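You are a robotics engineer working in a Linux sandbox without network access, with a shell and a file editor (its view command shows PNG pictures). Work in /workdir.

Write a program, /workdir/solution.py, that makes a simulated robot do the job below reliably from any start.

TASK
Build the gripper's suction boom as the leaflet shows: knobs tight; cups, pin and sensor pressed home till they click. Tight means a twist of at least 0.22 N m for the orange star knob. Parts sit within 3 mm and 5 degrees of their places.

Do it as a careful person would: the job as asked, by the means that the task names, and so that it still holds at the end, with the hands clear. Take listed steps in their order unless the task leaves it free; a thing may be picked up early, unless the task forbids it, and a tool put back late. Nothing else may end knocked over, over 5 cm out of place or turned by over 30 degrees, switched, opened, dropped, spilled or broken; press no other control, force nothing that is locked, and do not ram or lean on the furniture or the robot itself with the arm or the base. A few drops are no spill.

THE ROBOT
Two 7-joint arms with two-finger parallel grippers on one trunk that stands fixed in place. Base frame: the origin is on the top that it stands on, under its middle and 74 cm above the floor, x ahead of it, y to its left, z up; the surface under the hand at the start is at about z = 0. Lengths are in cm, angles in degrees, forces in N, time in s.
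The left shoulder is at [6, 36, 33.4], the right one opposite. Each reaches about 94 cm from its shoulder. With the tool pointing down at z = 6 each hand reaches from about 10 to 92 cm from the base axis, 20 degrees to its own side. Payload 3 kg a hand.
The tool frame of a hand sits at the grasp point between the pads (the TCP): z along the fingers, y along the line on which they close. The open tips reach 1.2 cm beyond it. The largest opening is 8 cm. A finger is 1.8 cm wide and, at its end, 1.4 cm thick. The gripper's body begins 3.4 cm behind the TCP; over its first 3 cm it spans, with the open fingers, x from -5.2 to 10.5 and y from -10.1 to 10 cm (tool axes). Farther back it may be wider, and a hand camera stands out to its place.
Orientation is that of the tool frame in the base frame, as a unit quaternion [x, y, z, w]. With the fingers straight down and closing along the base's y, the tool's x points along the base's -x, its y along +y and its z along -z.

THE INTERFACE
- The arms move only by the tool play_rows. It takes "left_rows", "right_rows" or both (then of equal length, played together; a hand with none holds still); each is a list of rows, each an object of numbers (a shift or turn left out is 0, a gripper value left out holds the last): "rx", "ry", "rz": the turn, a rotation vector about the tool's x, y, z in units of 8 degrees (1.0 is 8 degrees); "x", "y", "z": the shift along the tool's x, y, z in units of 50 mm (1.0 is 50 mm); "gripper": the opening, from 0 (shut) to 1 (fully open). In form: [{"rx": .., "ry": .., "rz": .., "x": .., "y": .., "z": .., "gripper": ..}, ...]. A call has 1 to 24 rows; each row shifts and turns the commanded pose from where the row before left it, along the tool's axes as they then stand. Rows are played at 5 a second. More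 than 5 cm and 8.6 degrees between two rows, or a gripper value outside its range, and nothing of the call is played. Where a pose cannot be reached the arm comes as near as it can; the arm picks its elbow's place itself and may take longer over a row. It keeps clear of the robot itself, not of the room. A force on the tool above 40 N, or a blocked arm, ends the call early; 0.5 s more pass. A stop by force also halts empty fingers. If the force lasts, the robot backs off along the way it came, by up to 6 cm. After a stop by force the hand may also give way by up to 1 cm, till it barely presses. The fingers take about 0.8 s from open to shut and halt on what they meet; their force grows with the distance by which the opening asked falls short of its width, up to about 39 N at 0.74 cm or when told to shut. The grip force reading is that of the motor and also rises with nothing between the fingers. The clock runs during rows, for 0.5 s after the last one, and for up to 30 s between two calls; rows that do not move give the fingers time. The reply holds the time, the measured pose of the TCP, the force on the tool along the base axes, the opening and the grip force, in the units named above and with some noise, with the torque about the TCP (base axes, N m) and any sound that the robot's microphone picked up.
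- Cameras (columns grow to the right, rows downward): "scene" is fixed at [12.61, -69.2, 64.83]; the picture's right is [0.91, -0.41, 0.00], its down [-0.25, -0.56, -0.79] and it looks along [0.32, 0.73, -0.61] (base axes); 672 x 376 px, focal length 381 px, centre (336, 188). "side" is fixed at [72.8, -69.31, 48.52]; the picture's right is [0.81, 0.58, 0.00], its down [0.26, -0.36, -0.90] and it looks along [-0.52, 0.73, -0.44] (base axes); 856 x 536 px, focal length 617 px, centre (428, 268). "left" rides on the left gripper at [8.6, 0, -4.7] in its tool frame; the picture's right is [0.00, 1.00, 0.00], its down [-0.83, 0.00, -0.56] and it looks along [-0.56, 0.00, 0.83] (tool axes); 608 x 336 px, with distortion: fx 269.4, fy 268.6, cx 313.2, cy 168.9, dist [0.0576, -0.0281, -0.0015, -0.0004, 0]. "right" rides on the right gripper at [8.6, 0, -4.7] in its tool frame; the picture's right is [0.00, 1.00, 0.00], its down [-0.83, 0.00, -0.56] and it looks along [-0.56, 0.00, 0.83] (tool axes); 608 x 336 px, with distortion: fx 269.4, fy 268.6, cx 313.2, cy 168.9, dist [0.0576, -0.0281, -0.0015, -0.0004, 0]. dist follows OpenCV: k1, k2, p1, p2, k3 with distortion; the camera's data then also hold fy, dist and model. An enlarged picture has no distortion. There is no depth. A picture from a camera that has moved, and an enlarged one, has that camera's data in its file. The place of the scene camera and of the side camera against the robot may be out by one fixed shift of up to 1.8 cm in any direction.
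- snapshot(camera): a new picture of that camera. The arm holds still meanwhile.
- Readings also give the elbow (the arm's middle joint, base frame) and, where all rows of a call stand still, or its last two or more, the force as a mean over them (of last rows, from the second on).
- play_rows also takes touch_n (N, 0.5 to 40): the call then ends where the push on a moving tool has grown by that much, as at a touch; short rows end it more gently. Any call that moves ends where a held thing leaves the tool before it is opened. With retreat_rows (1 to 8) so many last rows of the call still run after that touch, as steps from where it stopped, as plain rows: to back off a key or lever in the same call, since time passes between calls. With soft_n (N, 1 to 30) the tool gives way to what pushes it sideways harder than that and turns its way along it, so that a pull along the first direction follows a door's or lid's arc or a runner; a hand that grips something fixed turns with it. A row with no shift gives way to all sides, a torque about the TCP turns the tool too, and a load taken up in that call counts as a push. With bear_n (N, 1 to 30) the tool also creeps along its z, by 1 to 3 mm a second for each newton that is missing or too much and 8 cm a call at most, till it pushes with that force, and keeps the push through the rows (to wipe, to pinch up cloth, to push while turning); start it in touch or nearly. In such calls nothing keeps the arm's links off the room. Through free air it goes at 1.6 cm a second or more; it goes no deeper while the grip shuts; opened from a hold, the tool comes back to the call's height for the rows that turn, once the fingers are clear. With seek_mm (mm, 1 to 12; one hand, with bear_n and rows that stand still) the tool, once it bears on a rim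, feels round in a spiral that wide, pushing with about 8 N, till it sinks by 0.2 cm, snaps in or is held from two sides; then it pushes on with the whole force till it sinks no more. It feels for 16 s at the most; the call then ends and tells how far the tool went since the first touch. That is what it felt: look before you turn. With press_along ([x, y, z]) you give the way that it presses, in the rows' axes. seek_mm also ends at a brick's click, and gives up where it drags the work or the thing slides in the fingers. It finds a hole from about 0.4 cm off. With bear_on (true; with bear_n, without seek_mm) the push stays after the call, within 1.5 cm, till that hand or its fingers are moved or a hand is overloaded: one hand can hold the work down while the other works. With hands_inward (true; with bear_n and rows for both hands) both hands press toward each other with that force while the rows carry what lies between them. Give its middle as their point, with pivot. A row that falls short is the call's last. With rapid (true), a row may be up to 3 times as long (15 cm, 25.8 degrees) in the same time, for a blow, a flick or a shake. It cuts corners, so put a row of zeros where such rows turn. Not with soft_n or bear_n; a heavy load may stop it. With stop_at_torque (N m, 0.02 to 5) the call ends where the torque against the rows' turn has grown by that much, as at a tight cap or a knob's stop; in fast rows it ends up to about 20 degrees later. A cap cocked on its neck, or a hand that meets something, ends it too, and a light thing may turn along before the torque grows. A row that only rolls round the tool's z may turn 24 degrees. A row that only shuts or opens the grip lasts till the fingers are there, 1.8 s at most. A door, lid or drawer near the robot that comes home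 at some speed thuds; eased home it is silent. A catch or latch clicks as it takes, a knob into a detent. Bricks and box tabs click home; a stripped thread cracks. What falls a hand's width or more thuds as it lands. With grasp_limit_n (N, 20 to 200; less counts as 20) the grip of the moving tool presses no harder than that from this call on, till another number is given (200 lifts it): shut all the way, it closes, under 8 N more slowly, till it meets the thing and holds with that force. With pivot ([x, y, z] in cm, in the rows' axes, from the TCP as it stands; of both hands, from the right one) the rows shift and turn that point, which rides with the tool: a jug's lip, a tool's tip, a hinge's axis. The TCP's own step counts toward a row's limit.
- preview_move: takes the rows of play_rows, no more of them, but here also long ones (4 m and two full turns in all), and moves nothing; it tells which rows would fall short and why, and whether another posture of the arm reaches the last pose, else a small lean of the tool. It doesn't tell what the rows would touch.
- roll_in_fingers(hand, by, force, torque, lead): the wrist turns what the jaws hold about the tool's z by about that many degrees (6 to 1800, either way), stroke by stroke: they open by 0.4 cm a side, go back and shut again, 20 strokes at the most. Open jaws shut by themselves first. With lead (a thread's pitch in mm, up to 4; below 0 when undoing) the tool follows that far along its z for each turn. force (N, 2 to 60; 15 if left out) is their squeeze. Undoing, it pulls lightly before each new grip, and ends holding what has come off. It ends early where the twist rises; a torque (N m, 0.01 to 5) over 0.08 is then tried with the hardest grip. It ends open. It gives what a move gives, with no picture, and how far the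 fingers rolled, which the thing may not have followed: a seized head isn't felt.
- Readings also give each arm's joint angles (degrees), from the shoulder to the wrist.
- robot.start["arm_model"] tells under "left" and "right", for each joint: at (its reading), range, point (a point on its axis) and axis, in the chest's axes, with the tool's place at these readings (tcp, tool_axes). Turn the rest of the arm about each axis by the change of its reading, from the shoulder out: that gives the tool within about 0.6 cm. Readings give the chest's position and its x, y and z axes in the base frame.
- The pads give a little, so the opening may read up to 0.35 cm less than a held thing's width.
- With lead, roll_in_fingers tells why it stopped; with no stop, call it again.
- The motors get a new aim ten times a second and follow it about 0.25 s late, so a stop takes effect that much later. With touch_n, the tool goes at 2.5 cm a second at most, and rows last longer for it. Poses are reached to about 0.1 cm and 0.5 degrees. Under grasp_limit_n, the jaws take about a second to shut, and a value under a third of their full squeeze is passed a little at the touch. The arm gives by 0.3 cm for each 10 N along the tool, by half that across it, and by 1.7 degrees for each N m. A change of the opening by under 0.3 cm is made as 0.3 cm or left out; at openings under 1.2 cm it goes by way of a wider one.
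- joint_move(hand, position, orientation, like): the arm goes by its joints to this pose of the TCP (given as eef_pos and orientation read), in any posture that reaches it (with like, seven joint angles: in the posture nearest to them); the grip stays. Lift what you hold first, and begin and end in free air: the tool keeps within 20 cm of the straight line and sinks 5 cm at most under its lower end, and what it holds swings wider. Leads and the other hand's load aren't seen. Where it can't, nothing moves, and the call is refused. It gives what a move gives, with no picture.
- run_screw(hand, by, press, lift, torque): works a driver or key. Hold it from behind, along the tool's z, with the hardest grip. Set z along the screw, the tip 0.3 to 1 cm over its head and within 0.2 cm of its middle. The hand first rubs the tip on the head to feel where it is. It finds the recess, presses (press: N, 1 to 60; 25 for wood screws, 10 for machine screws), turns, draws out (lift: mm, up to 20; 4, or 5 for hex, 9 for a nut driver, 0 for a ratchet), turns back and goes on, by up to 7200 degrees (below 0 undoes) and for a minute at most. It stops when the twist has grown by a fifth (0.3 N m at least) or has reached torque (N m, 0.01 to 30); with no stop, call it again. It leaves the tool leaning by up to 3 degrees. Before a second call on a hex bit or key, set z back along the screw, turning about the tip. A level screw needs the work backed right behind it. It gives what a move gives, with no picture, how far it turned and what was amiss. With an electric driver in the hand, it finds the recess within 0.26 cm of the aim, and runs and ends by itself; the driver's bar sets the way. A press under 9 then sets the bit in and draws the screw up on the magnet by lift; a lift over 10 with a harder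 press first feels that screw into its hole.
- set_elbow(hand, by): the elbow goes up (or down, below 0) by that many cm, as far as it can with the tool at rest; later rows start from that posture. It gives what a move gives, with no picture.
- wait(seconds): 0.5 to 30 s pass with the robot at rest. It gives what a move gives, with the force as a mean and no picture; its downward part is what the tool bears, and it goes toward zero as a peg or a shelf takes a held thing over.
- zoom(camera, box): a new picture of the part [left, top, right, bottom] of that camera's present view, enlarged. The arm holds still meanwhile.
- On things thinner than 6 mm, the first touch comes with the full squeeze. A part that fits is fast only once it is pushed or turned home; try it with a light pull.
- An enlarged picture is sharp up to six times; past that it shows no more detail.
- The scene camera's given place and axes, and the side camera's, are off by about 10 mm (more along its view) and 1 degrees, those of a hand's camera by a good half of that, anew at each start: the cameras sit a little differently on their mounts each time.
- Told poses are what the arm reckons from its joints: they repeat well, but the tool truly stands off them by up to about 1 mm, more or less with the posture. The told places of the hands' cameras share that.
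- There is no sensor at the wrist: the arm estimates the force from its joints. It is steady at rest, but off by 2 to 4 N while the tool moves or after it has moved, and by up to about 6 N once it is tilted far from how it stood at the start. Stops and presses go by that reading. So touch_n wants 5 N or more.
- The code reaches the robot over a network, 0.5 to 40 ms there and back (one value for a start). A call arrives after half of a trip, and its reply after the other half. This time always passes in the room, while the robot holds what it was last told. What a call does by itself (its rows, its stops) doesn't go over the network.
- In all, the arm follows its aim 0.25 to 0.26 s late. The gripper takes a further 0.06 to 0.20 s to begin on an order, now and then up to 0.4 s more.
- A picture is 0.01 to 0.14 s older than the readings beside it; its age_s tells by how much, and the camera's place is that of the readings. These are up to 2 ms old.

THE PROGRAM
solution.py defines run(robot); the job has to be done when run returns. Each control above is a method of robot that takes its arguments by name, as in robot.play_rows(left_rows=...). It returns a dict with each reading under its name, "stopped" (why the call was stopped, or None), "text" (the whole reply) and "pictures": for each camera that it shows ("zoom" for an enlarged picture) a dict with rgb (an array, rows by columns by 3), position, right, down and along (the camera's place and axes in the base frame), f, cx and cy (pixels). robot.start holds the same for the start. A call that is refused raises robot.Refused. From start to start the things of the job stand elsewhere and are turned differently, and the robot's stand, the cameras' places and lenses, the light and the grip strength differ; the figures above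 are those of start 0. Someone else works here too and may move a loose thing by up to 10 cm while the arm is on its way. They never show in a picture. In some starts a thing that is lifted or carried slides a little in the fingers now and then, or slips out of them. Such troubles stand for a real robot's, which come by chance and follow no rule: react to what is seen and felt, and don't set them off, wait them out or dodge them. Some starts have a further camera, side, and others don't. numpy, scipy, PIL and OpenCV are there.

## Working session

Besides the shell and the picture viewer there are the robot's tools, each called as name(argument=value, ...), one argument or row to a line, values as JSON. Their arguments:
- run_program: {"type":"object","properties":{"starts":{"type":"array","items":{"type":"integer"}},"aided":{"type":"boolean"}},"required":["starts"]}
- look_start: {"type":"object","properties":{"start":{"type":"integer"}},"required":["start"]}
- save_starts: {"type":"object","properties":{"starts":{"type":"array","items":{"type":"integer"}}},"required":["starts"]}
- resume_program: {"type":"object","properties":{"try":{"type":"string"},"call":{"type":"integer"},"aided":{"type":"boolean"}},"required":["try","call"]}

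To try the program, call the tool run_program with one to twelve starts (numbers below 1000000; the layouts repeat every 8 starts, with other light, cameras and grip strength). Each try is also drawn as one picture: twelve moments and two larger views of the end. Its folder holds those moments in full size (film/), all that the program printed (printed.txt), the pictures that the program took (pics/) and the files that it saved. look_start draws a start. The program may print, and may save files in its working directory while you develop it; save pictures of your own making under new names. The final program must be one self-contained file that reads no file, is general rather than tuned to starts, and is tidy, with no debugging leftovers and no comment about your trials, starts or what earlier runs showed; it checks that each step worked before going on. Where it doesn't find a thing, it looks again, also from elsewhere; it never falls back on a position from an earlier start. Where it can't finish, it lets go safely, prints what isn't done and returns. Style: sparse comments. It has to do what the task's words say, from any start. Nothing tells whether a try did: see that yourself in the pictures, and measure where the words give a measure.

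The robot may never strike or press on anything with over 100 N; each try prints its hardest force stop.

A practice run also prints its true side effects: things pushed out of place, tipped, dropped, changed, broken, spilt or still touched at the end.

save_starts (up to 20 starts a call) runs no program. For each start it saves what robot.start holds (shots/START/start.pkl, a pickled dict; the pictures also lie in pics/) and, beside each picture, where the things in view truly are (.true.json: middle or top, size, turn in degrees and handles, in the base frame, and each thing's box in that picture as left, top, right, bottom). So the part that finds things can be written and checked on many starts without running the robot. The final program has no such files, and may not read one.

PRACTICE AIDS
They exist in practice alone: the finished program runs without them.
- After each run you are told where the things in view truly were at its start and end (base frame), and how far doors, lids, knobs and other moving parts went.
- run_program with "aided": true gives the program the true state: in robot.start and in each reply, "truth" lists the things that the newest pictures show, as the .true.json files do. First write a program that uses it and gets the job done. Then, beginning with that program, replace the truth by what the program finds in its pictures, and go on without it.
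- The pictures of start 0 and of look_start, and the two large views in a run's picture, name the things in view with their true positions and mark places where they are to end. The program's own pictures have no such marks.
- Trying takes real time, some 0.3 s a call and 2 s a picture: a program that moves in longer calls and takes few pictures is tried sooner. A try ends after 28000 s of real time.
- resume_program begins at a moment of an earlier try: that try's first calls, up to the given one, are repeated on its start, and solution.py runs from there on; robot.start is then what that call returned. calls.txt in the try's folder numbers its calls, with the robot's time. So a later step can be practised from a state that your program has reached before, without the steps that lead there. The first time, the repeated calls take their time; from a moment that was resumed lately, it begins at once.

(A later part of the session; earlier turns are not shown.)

```bash
cd /workdir; cat dev/p5_plan.py
```

```text
# ---------------------------------------------------------------- planning

# A part is gripped at (u, 0, z) of its frame, where it has that width, with the hand turned by spin and tilted about
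# the closing line. A skew lets the closing jaws swing the part round; stroke is the turn of one grip on a knob.
# A grip that is made up for a part as it lies has a hold instead: the tool's shift and turn in the part's frame.
Grasp = namedtuple('Grasp', 'u z width spin tilt skew stroke cost use roll hold', defaults=(0, None))
Plan = namedtuple('Plan', 'cost hand part grasp way seat final', defaults=(False,))
NO_PLAN = Plan(math.inf, *[None] * 5)
HANDLES = {'arm': [*((u, 0, 2.4) for u in (-1.7, 0, 1.7, 3.5, 5.2)), (0, 0, 0.3), (0, 0, 0.8), (5, 0, 4.4), (5, 0, 5.3)],
           'block': [*((1.7 * k, 0, 2.4) for k in range(-3, 4)), *((0, v, z) for v in (-1, 0, 1) for z in (0.3, 0.8))],
           **{kind: [(0, 0, z) for z in heights] for kind, heights in (
               ('knob', (0.2, 1.8, 2.4)), ('spring', (0.6, 1.65, 2.7)), ('cup', (0.6, 2.2, 2.7, 3.8)),
               ('sensor', (2.8, 4.4, 5.8, 7.0)), ('pin', (2.8, 4.4, 5.8, 7.0, 7.6, 8.1)))}}
ROUND = {'spring': (2.4, 1.95), 'cup': (2.5, 4.1), 'sensor': (5.9, 1.8), 'pin': (7.2, 1.4)}
HOVER = {'arm': 5.0, 'block': 5.0, 'knob': 3.0, 'spring': 5.8, 'cup': 2.6, 'sensor': 3.0, 'pin': 3.0}
APPROACH = 6.0
DETOUR = 1.0


@lru_cache(None)
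def grasps(kind):
    """The grips on a part: those fit to mount it, those that only carry it, and fingertips that drag it."""
    result, spins = [], range(0, 360, 15)
    for tilt in (0, -12, 12, -24, 24, -35, 35, -45):
        if kind == 'block':
            result += [Grasp(u, 3.2 if abs(u) < 3 else 2.9, 3.6, spin, tilt, skew, 0, abs(u) / 8 + abs(skew) / 20, 'mount')
                       for u in np.linspace(-5.2, 5.2, 13).round(1) for spin in (0, 180) for skew in range(-48, 49, 8)
                       if abs(u) + abs(skew) / 19 < 5.3]
            result += [Grasp(u, 3.0, SHUT, spin, tilt, 0, 0, 3 + abs(u) / 4, 'drag', roll)
                       for u in (0, -1.9, 1.9) for spin in spins for roll in (0, -14, 14) if -30 < tilt <= 0]
        elif kind == 'knob':
            ways = [(2.8, 0, 0.5, 'carry'), (2.3, 0, 0, 'carry')]
            ways += [(2.3, stroke, cost + abs(tilt) / 10, 'mount') for stroke, cost in ((180, 0), (120, 0.4), (60, 1.4))
                     if abs(tilt) < 30]
            result += [Grasp(0, z, {0: 2.97, 10: 3.18, 20: 3.32}[abs(off)], spin + off, tilt, 0, stroke, cost + abs(off) / 15, use)
                       for spin in spins[::4] for off in (0, -10, 10, -20, 20) for z, stroke, cost, use in ways]
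        elif kind == 'arm':
            result += [Grasp(5, 5.0, 1.2, spin, tilt, 0, 0, 0, 'carry' if spin else 'mount') for spin in spins]
        else:
            result += [Grasp(0, *ROUND[kind], spin, tilt, 0, 0, 0, 'mount') for spin in spins]
    return result


def tool_at(point, spin, tilt, roll):
    return frame(*point, spin, -tilt) @ twist([0, 0, 0, roll, 0, 0]) @ DOWN


def fingertips(pose):
    """The tool pose that has the shut fingers' lowest corner where the pose has the TCP."""
    low_x, low_y = np.sign(pose[2, :2].round(3))
    return pose @ frame(0.9 * low_x, (1.4 + SHUT / 2) * low_y, -1.2)


def made_up(part, tool, width, cost, use):
    hold = np.r_[carried(inverse(part.pose), tool[:3, 3]), turn_between(part.pose, tool)]
    return Grasp(0, 0, width, 0, 0, 0, 0, cost, use, 0, tuple(hold))


def fallen_grasps(part):
    """The grips on a fallen part: square ones that can turn it, and others that scoop it up as it comes."""
    points = Thing(part.kind, part.pose).points(0.25)
    result = []
    for handle, spin, tilt, roll in product(HANDLES[part.kind], range(0, 360, 15),
                                            (-54, -45, -40, -33, -24, -12, 0, 10, 18, 25, 32), (0, -14, 14)):
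        pose = tool_at(carried(part.pose, handle), heading_of(part.pose) + spin, tilt, roll)
        line = np.abs(pose[:3, 1] @ part.pose[:3, :3])
        across = line[2] < 0.1 and (part.kind not in ('arm', 'block') or handle[2] > 3)
        square = not roll and (across or line.max() > 0.995)
        lowest = points[:, 2].min() + 0.22 + np.abs(pose[2, :3]) @ (0.9, 3.0, 1.2)
        for lift in (0, 0.45, 0.9) if square else (0, 0.6) if tilt in (-45, -24, 0, 18) else ():
            tool = shifted(pose, z=max(0, lowest - pose[2, 3]) + lift)
            x, y, z = carried(inverse(tool), points).T
            pad, heart = ((np.abs(x) < size) & (z < depth) & (z > -1) for size, depth in ((0.9, 1.2), (0.6, 0.6) if square else (0.9, 0.7)))
            if heart.sum() > 5 and 0.8 < np.ptp(y[pad]) < min(np.ptp(y[heart]) + 0.08, FULL_OPENING - 1.2):
                tool = tool @ frame(0, (y[pad].min() + y[pad].max()) / 2)
                slant = -tool[:3, 2] @ part.pose[:3, 2]
                cost = 2 * lift + 0.15 * math.dist(tool[:3, 3], part.middle()) + (0 if square else 3 + 3 * (1 - line.max()))
                if square and part.kind in RODS and slant > 0.37 and handle[2] > 4:
                    result.append(made_up(part, tool, np.ptp(y[pad]), cost + 3 * (0.7 - slant), 'mount'))
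                else:
                    result.append(made_up(part, tool, np.ptp(y[pad]), cost, 'carry' if square else 'scoop'))
    return result


@lru_cache(None)
def final_grasps(kind):
    """The grips that mount a part from the table."""
    return [grasp for grasp in (fallen_grasps(rests(kind)[0]) if kind in RODS else grasps(kind))
            if grasp.use == 'mount' and not grasp.skew]


def drags(part):
    """Fingertips on the part's top, for where no grip gets at it."""
    points, turns, result = part.points(0.25), nearest_rest(part)[1], []
    for spot in np.unique(carried(part.pose, HANDLES[part.kind])[:, :2].round(1), axis=0):
        top = points[np.linalg.norm(points[:, :2] - spot, axis=1) < 0.6, 2].max(initial=0)
        result += [made_up(part, fingertips(tool_at((*spot, top), spin, tilt, roll)), SHUT,
                           15 * turns + 30 + 0.3 * math.dist(spot, part.middle()[:2]), 'drag')
                   for spin, tilt, roll in product(range(0, 360, 15), (0, -24, -45, -54), (0, -14, 14)) if 1 < top < 4.5]
    return result


@lru_cache(50000)
def held_at(grasp):
    if grasp.hold:
        return twist(grasp.hold)
    pose = tool_at((grasp.u, 0, grasp.z), grasp.spin, grasp.tilt, grasp.roll)
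    return fingertips(pose) if grasp.use == 'drag' else pose


def swung(pose, grasp, share=1.0):
    """The part's pose once the jaws have swung it by that share of the skew."""
    return pose @ frame(grasp.u, yaw=share * grasp.skew) @ frame(-grasp.u) if grasp.skew else pose


def pick_pose(pose, grasp):
    return swung(pose, grasp) @ held_at(grasp)


def wide(kind, grasp, picking=False):
    """The opening with which the fingers go round the part."""
    skew = math.radians(abs(grasp.skew)) * picking
    width = (grasp.width + 2 * math.sin(skew)) / math.cos(skew)
    return width if grasp.use == 'drag' else min(FULL_OPENING, width + {'cup': 2.2, 'knob': 1.2}.get(kind, 1.4))


def crowding(spare):
    return math.inf if spare < 0 else 2.5 * max(0.0, 0.8 - spare) + 15 * max(0.0, 0.2 - spare)


@lru_cache(None)
def alone(kind):
    return Obstacles([Thing(kind, frame(z=50))])


@lru_cache(None)
def slips_on(kind, grasp, way):
    """Whether the open hand, coming from that direction in the part's frame, keeps clear of the part itself."""
    poses = [shifted(pick_pose(frame(z=50), grasp), *np.multiply(way, d)) for d in (0, 1, 2, 4, 6)]
    if grasp.hold and alone(kind).room(poses[:1], grasp.width) < -0.3:
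        return False
    return alone(kind).room(poses, wide(kind, grasp, True)) > -0.15


def pick_cost(hand, part, grasp, around):
    """The cost of taking the part with this grasp, and the direction in which the hand comes and goes."""
    pose, opening = pick_pose(part.pose, grasp), wide(part.kind, grasp, True)
    cost = crowding(hand.room(around, [pose], opening))
    if cost == math.inf:
        return cost, None
    seated = part.points()[:, 2].min() > 0.3
    least = min(0.3, around.beside(part, [part.pose])) - 0.1
    if grasp.skew and around.beside(part, [swung(part.pose, grasp, k / 4) for k in range(1, 5)]) < least:
        return math.inf, None
    ways = [(0, UP)] + [(0.3, -pose[:3, 2])] * (lean(pose) > 5 and not seated)
    ways += [(1.5, levelled(pose)[:3, :3] @ (side, 0, 0.08)) for side in (-1, 1) if grasp.hold and grasp.use != 'drag' and not seated]
    for extra, way in ways:
        motions = [frame(*way * d) for d in (0.7, 1.5, 2.5, 4, APPROACH)]
        motions = np.array(motions + [shifted(motions[-1], z=z) for z in (3, 6)])
        total = max(cost, crowding(hand.room(around, motions @ pose, opening)))
        if total < math.inf and (seated or around.beside(part, motions @ swung(part.pose, grasp)) >= least):
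            if grasp.use == 'drag' or slips_on(part.kind, grasp, tuple(np.round(way @ part.pose[:3, :3], 1))):
                return total + extra + hand.strain(motions[4] @ pose) / 2, way
    return math.inf, None


def place_poses(kind, grasp, seat, mounting):
    pose = seat @ held_at(grasp)
    poses = [shifted(pose, z=z) for z in (HOVER[kind] if mounting else 3.0, 1.5, 0)]
    return poses + [seat @ frame(yaw=-yaw) @ held_at(grasp) for yaw in range(15, grasp.stroke * mounting + 1, 15)]


def place_cost(hand, kind, grasp, seat, around):
    """The cost of mounting a part on the seat with this grasp, and the seat turned as suits the hand best."""
    options = []
    for turn in (0,) if SYMMETRY.get(kind) == 360 else range(0, 360, 15):
        turned = seat @ frame(yaw=turn)
        poses = place_poses(kind, grasp, turned, True)
        options.append((max(hand.strain(pose) for pose in poses), turned, poses))
    best = (math.inf, seat)
    for strain, turned, poses in sorted(options, key=lambda option: option[0]):
        if strain >= best[0]:
            break
        cost = strain + 0.4 * crowding(hand.room(around, poses, wide(kind, grasp)) + 0.1)
        if cost < best[0]:
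            best = (cost, turned)
    return best


def turnings(part, grasp):
    """Poses over the origin in which the grasp can leave a fallen part, with their costs and the turns still needed."""
    hold, options = held_at(grasp), []
    tools = [part.pose @ hold] if grasp.use == 'scoop' else [tool_at((0, 0, 0), 0, tilt, 0) for tilt in range(-66, 33, 3)]
    for tool in tools:
        held = Thing(part.kind, tool @ inverse(hold))
        off, turns, rest = nearest_rest(held)
        if off < (45 if turns else {'block': 32, 'arm': 26}.get(part.kind, 20)) or grasp.use == 'scoop':
            options.append((15 * turns + off / (20 if turns else 8) + lean(tool) / 30, turns, held, rest))
    for cost, turns, held, rest in sorted(options, key=lambda option: option[0]):
        pose = grounded(held.moved(frame(yaw=-heading_of(rest.pose)))).pose
        if alone(part.kind).room([pose @ hold], wide(part.kind, grasp)) > 0.05:
            yield cost, turns, pose


def plans(hands, part, around, placing, choice, final=False):
    """Ways to take the part and set it down, the cheapest first; placing(hand, grasp) rates the latter."""
    options = []
    for grasp in choice:
        pose = pick_pose(part.pose, grasp)
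        if pose[2, 2] < -0.55:
            options += [(hand.strain(pose) + lean(pose) / 30 + grasp.cost, hand, grasp, None) for hand in hands]
    queue = [(option[0], k, *option[1:]) for k, option in enumerate(options)]
    heapq.heapify(queue)
    while queue and queue[0][0] < math.inf:
        cost, k, hand, grasp, plan = heapq.heappop(queue)
        if plan:
            yield plan
            continue
        extra, way = pick_cost(hand, part, grasp, around)
        if extra < math.inf:
            alike = grasp._replace(skew=0, cost=0, spin=grasp.spin * (SYMMETRY.get(part.kind) == 360))
            more, seat = placing(hand, alike)
            if more < math.inf:
                plan = Plan(cost + extra + more, hand, part, grasp, way, seat @ frame(yaw=alike.spin - grasp.spin), final)
                heapq.heappush(queue, (plan.cost, k, hand, grasp, plan))


class Planner:
    """Plans how a part gets onto a seat: at once, or by way of a better spot on the table."""

    def __init__(self, hands, world, part, seat, later=None):
        self.hands, self.boom, self.part = hands, world.boom, part
        self.around = world.around(part)
        self.later = later or self.around
        self.choice = grasps(part.kind) if upright(part) else fallen_grasps(part)
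        self.mounting = lru_cache(None)(lambda hand, grasp: place_cost(hand, part.kind, grasp, seat, self.later))
        self.turnings = lru_cache(None)(lambda grasp: list(islice(turnings(part, grasp), 2)))

    def direct(self, hands):
        part = self.part
        sure = upright(part) or self.around.beside(part, [part.pose]) > 0.6 and nearest_rest(part)[0] < 1
        return plans(hands, part, self.later, self.mounting, [grasp for grasp in self.choice if grasp.use == 'mount' and sure], True)

    def onward(self, pose, detour=math.inf):
        """The cost of getting the part from the pose to the seat, with a further detour at that cost if need be."""
        def placing(hand, grasp):
            cost, seat = self.mounting(hand, grasp)
            return min(cost, detour), seat

        return DETOUR + next(plans(self.hands, self.part.at(pose), self.later, placing, final_grasps(self.part.kind)), NO_PLAN).cost

    def freedom(self, places):
        """How far each of the places on the table is from any other thing."""
        things = list({*self.around.things, *self.later.things})
        return distance(things, places[:, None] * (1, 1, 0) + np.outer((1, 4, 7, 10), UP), 20.0).min(1)

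    @cached_property
    def places(self):
        """Free places on the table with the cost of going there; a fallen part needs more room."""
        part, standing = self.part, upright(self.part)
        grid = np.mgrid[-18:21:2, -34:41:2, 0:1] if standing else np.mgrid[-18:27:2, -48:47:2, 0:1]
        grid = carried(self.boom.pose, grid.reshape(3, -1).T)
        free = self.freedom(grid) - 1 - np.abs(rests(part.kind)[0].points()[:, :2]).max()
        away = np.linalg.norm(grid - part.pose[:3, 3], axis=1)
        costs = np.where((free > 1.5) & (away > 2), away / 20 + 0.4 * np.maximum(0, (5 if standing else 11) - free), math.inf)
        chosen = []
        for k in np.argsort(costs)[:np.isfinite(costs).sum()]:
            if len(chosen) < (8 if standing else 18) and all(math.dist(grid[k], place) > (6 if standing else 9) for _, place in chosen):
                chosen.append((costs[k], grid[k]))
        return chosen

    @cached_property
    def spots(self):
        """Frames on the table for the part as it is wanted, and the cost of getting there and on to the seat."""
        part, result = self.part, []
        ready = rests(part.kind)[0].pose if part.kind in RODS else frame()
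        for (cost, place), turn in product(self.places, range(0, 360, 30)):
            if turn == 0 or part.kind in LONG:
                onward = self.onward(frame(*place, turn) @ ready, math.inf if upright(part) else 25.0)
            result.append((cost + onward, frame(*place, turn)))
        return sorted(result, key=lambda spot: spot[0])

    @cached_property
    def stopovers(self):
        """Frames on the table for the part as it lies, and the cost of getting there and of turning it then."""
        lying = grounded(self.part.moved(frame(yaw=-heading_of(self.part.pose))))
        turning = [grasp for grasp in self.choice if grasp.use == 'carry'
                   and any(turns < nearest_rest(lying)[1] for _, turns, _ in self.turnings(grasp))]
        return [(cost + min(14, next(plans(self.hands, lying.moved(frame(*place, turn)), self.around, lambda *_: (0, frame()), turning),
                                     NO_PLAN).cost), frame(*place, turn))
                for (cost, place), turn in product(self.places, range(0, 360, 30))]

    @cached_property
    def slides(self):
        """Poses to which the part can be dragged, and the cost of getting there and on to the seat."""
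        part, result = self.part, []
        least = min(0.4, self.around.beside(part, [part.pose])) - 0.1
        for length, heading in product((1.5, 3, 4.5, 6, 8), range(0, 360, 20)):
            goal = shifted(part.pose, *carried(frame(yaw=heading_of(part.pose) + heading), (length, 0, 0)))
            if self.around.beside(part, between(part.pose, goal, 0.7)) >= least:
                if part.kind == 'block' and upright(part):
                    result.append((length / 8 + self.onward(goal, 5.0), goal))
                else:
                    result.append((length / 8 + 20 - self.freedom(part.at(goal).middle()[None])[0], goal))
        return sorted(result, key=lambda spot: spot[0])

    def goals(self, grasp):
        if grasp.use == 'drag':
            return self.slides
        if not grasp.hold:
            return [] if self.part.kind in RODS else self.spots
        return sorted(((cost + more, spot @ pose) for more, turns, pose in self.turnings(grasp)
                       for cost, spot in (self.stopovers if turns and self.part.kind not in RODS else self.spots)),
                      key=lambda goal: goal[0])

    def placing(self, hand, grasp):
        best = (math.inf, None)
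        for cost, goal in self.goals(grasp):
            if cost >= best[0]:
                break
            if grasp.use == 'drag':
                poses = [pose @ held_at(grasp) for pose in (*between(self.part.pose, goal, 1.5), shifted(goal, z=3))]
            else:
                poses = place_poses(self.part.kind, grasp, goal, False)
                poses += [poses[-1] @ frame(z=-5)] * bool(grasp.hold)
            cost += max(map(hand.strain, poses))
            if cost < best[0]:
                cost += crowding(hand.room(self.around, poses, wide(self.part.kind, grasp)))
            if cost < best[0]:
                best = (cost, goal)
        return best

    def indirect(self, hands):
        return plans(hands, self.part, self.around, lru_cache(None)(self.placing), self.choice + drags(self.part))


def route(hand, goal, around, opening):
    """Poses by which the hand and its load get to the goal clear of the things, low down if that can be; or None."""
    start, load = hand.aim, hand.load
    rng = np.random.default_rng(0)

    def spare(poses):
        least = hand.room(around, poses, opening)
        return min(least, around.spare(load.pieces, np.array(poses) @ inverse(start) @ load.pose)) if load else least

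    floors = [(end, min(spare([end]), 0.3) - 0.1) for end in (start, goal)]

    def margin(pose):
        return min(1.2, *(floor + 0.25 * max(math.dist(pose[:2, 3], end[:2, 3]), np.linalg.norm(turn_between(pose, end)) / 8)
                          for end, floor in floors))

    def clear(a, b):
        poses = through([a, *hand.arc(a, b)], 1.5)
        chunks = [poses[first:first + 2] for first in range(0, len(poses), 2)]
        return (max(map(hand.strain, poses[:-1]), default=0) < math.inf
                and all(spare(some) >= min(map(margin, some)) for some in chunks[::2] + chunks[1::2]))

    def stations(end, scatter):
        """Poses near one end through which the way may lead, with their costs."""
        for lift in (0, 3, 6, 10, 15, 22):
            for _ in range(8 if scatter else 1):
                change = scatter * rng.normal(size=6) * rng.integers(2, size=6)
                place = hand.polar(end) + change * (4, 7, 0, 25, 10, 10)
                place[2] = max(start[2, 3], goal[2, 3]) + lift
                while place[0] < 40 and hand.strain(hand.from_polar(*place)) > 2 and (scatter or lift):
                    place[0] += 2
                station = hand.from_polar(*place)
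                if hand.strain(station) < math.inf and clear(*((end, station) if end is start else (station, end))):
                    if not scatter or end is goal or hand.reaches(hand.arc(start, station)):
                        yield lift + np.abs(change).sum() + hand.strain(station), station

    def ways():
        yield [start, goal]
        for scatter in (0, 1, 2):
            pairs = product(list(stations(start, scatter)), list(stations(goal, scatter)))
            for (_, a), (_, b) in sorted(pairs, key=lambda pair: pair[0][0] + pair[1][0])[:150]:
                yield [start, a, b, goal]

    previews = 0
    for way in ways():
        if clear(*way[len(way) // 2 - 1:][:2]):
            poses = [pose for a, b in zip(way, way[1:]) if not np.allclose(a, b, atol=0.01) for pose in hand.arc(a, b)] or [goal]
            if hand.reaches(poses):
                return poses
            previews += 1
            if previews > 25:
                break
    log('NO ROUTE', previews, dump((hand.side, start, goal, load, around.things, opening)))
    return None
```

```bash
cd /workdir; sed -n 1,340p dev/p6_job.py
```

```text
# ---------------------------------------------------------------- the job

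# Height above its seat at which a part is clear of what takes it, and at which it is due to stop.
ENTRY = {'arm': (2.0, 0.0), 'block': (2.0, 0.0), 'knob': (0.8, 0.65), 'spring': (4.3, 0.0), 'cup': (0.9, 0.1),
         'sensor': (1.1, 0.1), 'pin': (1.1, 0.1)}
# A knob goes down by FEED for each degree, and has about THREAD degrees to go.
FEED, THREAD, FIRST_TURN = 0.125 / 360, 1900, 24
SURVEY = ((28, 42, -34), (42, 42, -25), (44, 8, -20), (28, 8, -34))
# Views of the boom for the calibration: distance, turn of the hand against its heading, and its tilt.
SIGHTS = ((30, 0, -34), (18, 0, -34), (22, 0, -5), (20, -60, -20), (26, -110, -34), (18, -150, -15), (20, 70, -25))
# The leaflet's steps: a part, its stud counted from the orange end, and its place on the boom or on that stud's saddle.
Step = namedtuple('Step', 'kind stud place')
STEPS = [*(Step('arm', n, (0, STUDS[n - 1], 5.2, 180 * (n == 3))) for n in (1, 3, 4)), Step('block', 2, (0, STUDS[1], 5.2)),
         *(Step('knob', n, (0, 0, 3)) for n in (1, 2, 3, 4)), *(Step('spring', n, (5, 0, 3)) for n in (1, 3, 4)),
         *(Step('cup', n, (5, 0, 6.4)) for n in (1, 3, 4)), Step('sensor', 2, (5, 0, 1.9)), Step('pin', 2, (-5, 0, 1.9))]
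SADDLES = {step.stud: step for step in STEPS[:4]}


class Job:
    def __init__(self, robot):
        self.hands = [Hand(robot, 'left'), Hand(robot, 'right')]
        self.world = World(self.hands)
        self.busy = list(self.hands)
        self.mounted, self.measured = {}, None
        self.failed, self.doubts, self.remarks = [], [], []
        self.tidied, self.unfound = Counter(), 0

    # moving about

    def travel(self, hand, goal, opening=None):
        self.clear_for(hand)
        self.move(hand, goal, opening)

    def move(self, hand, goal, opening=None):
        hand.raise_elbow()
        poses = route(hand, goal, self.world.around(), max(opening or 0, hand.opening))
        if poses is None:
            raise Trouble(f'no free way for the {hand.side} hand')
        fence = self.world.fence.pose[1, 3]
        stride = 6 if not hand.load and fence - hand.shoulder[1] < 27 else len(poses)
        for first in range(0, len(poses), stride):
            hand.raise_elbow(3 if hand.reading('elbow')[1] > fence - 21 else 10)
            self.drive(hand, poses[first:first + stride], step=3.0 if hand.load else 4.0, opening=opening, rest=2)

    def drive(self, hand, poses, **options):
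        start = hand.aim
        try:
            hand.go(poses, **options)
        finally:
            if hand.load:
                hand.load.pose = hand.aim @ inverse(start) @ hand.load.pose

    def clear_for(self, hand):
        for other in self.busy:
            if other is not hand:
                self.park(other)
        self.busy = [hand]

    def park(self, hand):
        self.move(hand, hand.from_polar(30, 0, 62))

    def look_at(self, hands, point, fault, spans=(21, 27, 34)):
        """Aims one of the hands' cameras at the point and gives that hand; fault(hand, pose, sight line) rates a view."""
        options = []
        for hand, span, tilt, yaw in product(hands, spans, (-48, -34, -20, -5, 10, 22), range(0, 360, 15)):
            pose = hand.viewing(point, span, yaw, tilt)
            cost = hand.strain(pose) + (span - spans[0]) / 6 + 0.7 * (hand not in self.busy)
            if cost < math.inf:
                line = frame(yaw=yaw, pitch=-tilt - CAMERA_TILT)[:3, 2]
                options.append((cost + fault(hand, pose, tuple(line)), hand, pose))
        tries, around = Counter(), self.world.around()
        for _, hand, pose in sorted(options, key=lambda option: option[0]):
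            if tries[hand] < 8 and hand.room(around, [pose], hand.opening) > 1.2:
                tries[hand] += 1
                with suppress(Trouble):
                    self.travel(hand, pose)
                    return hand
        raise Trouble('no hand finds a place to look from')

    def look_down(self, hand, point, near=None, hidden=lambda line: 0):
        """Brings the camera over the point, with the hand turned much as in the pose near."""
        roll = hand.polar(hand.aim if near is None else near)[3]
        self.look_at([hand], point, lambda _, pose, line: (
            angle(line, UP) / 10 + abs(hand.polar(pose)[3] - roll) / 100 + 8 * hidden(line)))

    def hiding(self, thing):
        """A function that tells what share of the thing is hidden along a sight line."""
        points, others = thing.points(1.0)[::3], self.world.things(thing)
        rays = np.arange(0.5, 14, 0.5)[:, None]
        return lru_cache(None)(lambda line: (distance(others, points[:, None] + rays * line, 0.0).min(1) < -0.1).mean())

    # finding things

    def overview(self, shift=0.0):
        pictures = []
        for hand in self.hands:
            for x, y, tilt in SURVEY:
                self.travel(hand, hand.viewing((x + shift, (y + 2 * shift) * hand.outward, 0), 44, 5 * shift, tilt), FULL_OPENING)
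                pictures.append(hand.picture())
        return pictures

    def calibrate(self, hand, pictures):
        boom = self.world.boom
        pictures = [picture for picture in pictures if picture.hand is hand]
        middle = carried(boom.pose, (0, 0, 7))
        heading = hand.polar(frame(*middle) @ DOWN)[1]
        for span, turn, tilt in SIGHTS:
            try:
                self.travel(hand, hand.viewing(middle, span, heading + turn * hand.outward, tilt))
            except Trouble:
                continue
            pictures.append(hand.picture([Thing('boom', boom.pose, (box(-2, 2, -9, 9, 7, 7),))]))
        matched = calibrate(hand, pictures, boom)
        log('CAL', hand.side, matched, (inverse(hand.told_mount) @ hand.mount)[:3, 3], turn_between(hand.told_mount, hand.mount), xyy(boom.pose))
        if matched < 25:
            raise Trouble(f'the {hand.side} camera could not be calibrated')

    def survey(self):
        world, pictures = self.world, []
        for shift in (0, -4, 4):
            pictures += self.overview(shift)
            if not world.boom:
                world.find_boom(pictures)
            if world.boom and not world.leaflet:
                world.find_leaflet(pictures)
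            if world.leaflet:
                break
        else:
            raise Trouble('the boom or the leaflet was not found')
        for hand in reversed(self.hands):
            self.calibrate(hand, pictures)
        world.find_rack(pictures)
        world.find_standing(pictures)
        cups = [cup.at(cup.pose) for cup in world.loose if cup.kind == 'cup']
        world.fixed += [Thing('strip', shifted(cup.pose, z=-0.8)) for cup in cups]
        world.homes += cups

    def glance(self, hand, point):
        self.look_at([hand], point, lambda _, pose, line: angle(line, UP) / 10, (34, 28, 42))
        return [hand.picture()]

    def side_views(self):
        """Pictures that show what is under the boom and under the parts on it."""
        boom, pictures = self.world.boom.pose, []
        for side, v in product((-1, 1), (-15, 0, 15)):
            wanted = boom[:3, :3] @ (0.83 * side, 0, 0.56)
            with suppress(Trouble):
                hand = self.look_at(self.hands, carried(boom, (side, v, 1)), lambda _, pose, line: angle(line, wanted) / 4)
                pictures.append(hand.picture())
        return pictures

    def doubt(self, thing):
        """Takes the thing off the lists until it has been identified anew."""
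        for things in (self.world.loose, self.world.fitted):
            if thing in things:
                things.remove(thing)
        self.doubts.append(thing)

    def identify(self, lead):
        """Looks at the lead from two directions, and enters the part if it is there."""
        world, hidden, pictures = self.world, self.hiding(lead), []

        def fault(hand, pose, line):
            alike = sum(max(0, 30 - angle(line, -picture.camera[:3, 2])) for picture in pictures)
            return 8 * hidden(line) + angle(line, UP) / 25 + alike / 7

        world.phantoms.append(lead)
        with suppress(Trouble):
            for _ in range(2):
                pictures.append(self.look_at(self.hands, lead.middle(), fault).picture([lead], 2.5))
        world.phantoms.remove(lead)
        if pictures:
            part, result = world.recognise(lead, pictures)
            check_truth(part, pictures[-1])
            if convincing(part.kind, result) and world.is_new(part):
                self.enter(part)

    def enter(self, part):
        step = self.step_at(part)
        slipped_on = step and part.kind in ('arm', 'block', 'spring') and gap(part.pose, self.seat(step)) < 0.4
        if step in self.mounted or slipped_on:
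            self.mounted[step] = part
        (self.world.fitted if step in self.mounted else self.world.loose).append(part)
        log('ENTER', part.kind, part.middle(), step, step in self.mounted)

    def stuck(self):
        """Whether no part for the next step is known."""
        return any(all(thing.kind != step.kind for thing in self.world.loose) for step in self.open_steps()[:1])

    def lacking(self):
        return len(self.world.missing()) > self.unfound or self.stuck()

    def search(self):
        """Looks for the parts that are not accounted for: where they were last, then farther afield."""
        world, hand = self.world, self.busy[-1]
        last = hand.aim[:3, 3] * (1, 1, 0)
        with suppress(Trouble):
            self.move(hand, shifted(hand.aim, z=max(0, 24 - hand.aim[2, 3])))
        world.phantoms = [Thing(step.kind, self.seat(step)) for step in self.open_steps()
                          if step.kind in world.missing() and self.host(step)]
        try:
            while self.doubts:
                self.identify(self.doubts.pop())
            for look in (lambda: self.glance(hand, last), self.overview, self.side_views,
                         lambda: self.overview(-4), lambda: self.overview(4)):
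                if self.lacking():
                    with suppress(Trouble):
                        self.follow_up(look())
        finally:
            world.phantoms = []
        self.unfound = len(world.missing())

    def follow_up(self, pictures):
        world = self.world
        for picture in pictures:
            world.forget_gone(picture)
        if not world.rack:
            world.find_rack(pictures)
        for kind in dict.fromkeys(world.missing()):
            for lead in world.leads(kind, pictures)[:3 + world.missing().count(kind) + 3 * (kind in RODS)]:
                if kind in world.missing() and world.is_new(lead):
                    self.identify(lead)

    def examine(self, hand, thing, near=None):
        """Measures the thing's pose from above."""
        world = self.world
        if upright(thing):
            self.look_down(hand, carried(thing.pose, (thing.pieces[0].u, 0, thing.pieces[0].z1)), near)
        else:
            self.look_down(hand, thing.middle(), near, self.hiding(thing))
        if thing in world.loose and world.forget_gone(hand.picture()):
            raise Trouble('something has been moved')
        picture = hand.picture([thing])
        guesses = variants(thing) if thing in world.loose else [[thing.at(thing.pose)]]
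        (found,), result = best_fit(guesses, [picture], world.things(thing), on_table(0.4, yaw_spread(thing, 6)))
        log('EXAMINE', thing.kind, xyy(thing.pose), '->', xyy(found.pose), np.round(result[1:], 2))
        check_truth(found, picture)
        if not convincing(thing.kind, result, 0.75):
            self.doubt(thing)
            raise Trouble(f'the {thing.kind} is not where it was')
        thing.pose = found.pose
        return picture

    def host(self, step):
        """What the step's part goes onto, if that is in its place."""
        if step in SADDLES.values():
            return self.world.boom
        saddle = self.mounted.get(SADDLES[step.stud])
        return saddle if saddle in self.world.fitted else None

    def seat(self, step):
        return (self.host(step).pose if self.host(step) else self.seat(SADDLES[step.stud])) @ frame(*step.place)

    def step_at(self, part):
        """The open step at whose seat the part stands, if there is one."""
        for step in self.open_steps():
            if step.kind == part.kind and self.host(step) and part.pose[2, 2] > 0.99:
                x, y, z = carried(inverse(self.seat(step)), part.pose[:3, 3])
                turned = step in SADDLES.values() and angle(part.pose[:3, 0], self.seat(step)[:3, 0]) > 8
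                if math.hypot(x, y) < 0.6 and abs(z) < 1.5 and not turned:
                    return step
        return None

    def measure(self, hand, step):
        """Measures the step's seat with the hand that is to work there."""
        host = self.host(step)
        if self.measured == (hand, step):
            return
        if host is self.world.boom:
            self.look_down(hand, carried(self.seat(step), (0, 0, 1.8)))
            v = step.place[1]
            picture = hand.picture([Thing('boom', host.pose, (box(-2, 2, v - 6, v + 6, 7, 7),))])
            result = fit([host], [picture], self.world.things(host), on_table(0.1, 0))
            log('BOOM', xyy(host.pose), result.motion[:3, 3], np.round(result[1:], 2))
            if result.edge > 0.2:
                move([host], result.motion)
        else:
            self.examine(hand, host)
        self.measured = (hand, step)

    # choosing what to do

    def first_reachable(self, offers):
        """The first of the plans that the arm can follow and that is unlike those that failed."""
        def fresh(plan):
            pose = pick_pose(plan.part.pose, plan.grasp)
            return not any(hand is plan.hand and gap(pose, other) < 1 and np.linalg.norm(turn_between(pose, other)) < 20
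                           for hand, other in self.failed)

        for plan in islice(filter(fresh, offers), 60):
            hand, grasp = plan.hand, plan.grasp
            self.clear_for(hand)
            pose = pick_pose(plan.part.pose, grasp)
            above = shifted(pose, *plan.way * APPROACH)
            if grasp.use == 'drag':
                rest = [pose @ held_at(grasp) for pose in (*between(plan.part.pose, plan.seat, 3), shifted(plan.seat, z=APPROACH))]
            else:
                down = place_poses(plan.part.kind, grasp, plan.seat, plan.final)
                rest = [above, *hand.arc(above, down[0])[::-2][::-1], *down[2:]]
            if hand.reaches([*hand.arc(hand.aim, above)[::-2][::-1], pose, *rest]):
                return plan
        self.failed.clear()
        raise Trouble('no hand can get at the part')

    def offers(self, parts, seat, detours):
        """Plans for any of the parts, the cheapest first; each detour that was made makes another one dearer."""
        planners = [Planner(self.hands, self.world, part, seat) for part in parts]

        def merged(method):
            return heapq.merge(*(islice(method(planner, self.hands), 40) for planner in planners), key=lambda plan: plan.cost)

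        direct = list(merged(Planner.direct))
        easy = [plan for plan in direct if plan.cost < 4.5 + 2 * detours][:20]
        yield from easy
        yield from heapq.merge(direct[len(easy):], merged(Planner.indirect),
                               key=lambda plan: plan.cost + 3 * detours * (plan.grasp.use == 'drag'))

    # handling parts

    def approach(self, plan, replan):
        """Measures the part, plans anew, and brings the open hand close to it."""
        hand, part, world = plan.hand, plan.part, self.world
        above = self.examine(hand, part, pick_pose(part.pose, plan.grasp))
        plan = self.first_reachable(replan())
        log('PLAN', part.kind, hand.side, 'mount' if plan.final else 'stage', round(plan.cost, 2), np.array(plan.grasp[:8]), plan.grasp.use, np.array(plan.grasp.hold or plan.grasp.roll), 'lean %.0f %.0f' % (lean(pick_pose(part.pose, plan.grasp)), lean(plan.seat @ held_at(plan.grasp))), plan.way, xyy(plan.seat))
        self.failed.append((hand, pick_pose(part.pose, plan.grasp)))
        self.travel(hand, shifted(pick_pose(part.pose, plan.grasp), *plan.way * APPROACH), wide(part.kind, plan.grasp, True))
        close = hand.picture([part])
        last = fit([part], [close], world.things(part), on_table(0.15, yaw_spread(part, 2)))
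        log('LAST', last.motion[:2, 3] + (last.motion[:2, :2] - np.eye(2)) @ part.pose[:2, 3], np.round(last[1:], 2))
        check_truth(part.at(last.motion @ part.pose), close)
        if last.length > 3 and last.colour < (0.45 if last.edge < 0.13 else 0.25):
            self.doubt(part)
            raise Trouble(f'the {part.kind} has been moved')
        move([part], fit([part], [above, close], world.things(part), on_table(0.1, yaw_spread(part, 1))).motion)
        hand.go([shifted(pick_pose(part.pose, plan.grasp), *plan.way * APPROACH)], rest=0)
        return plan

    def drag(self, plan):
```

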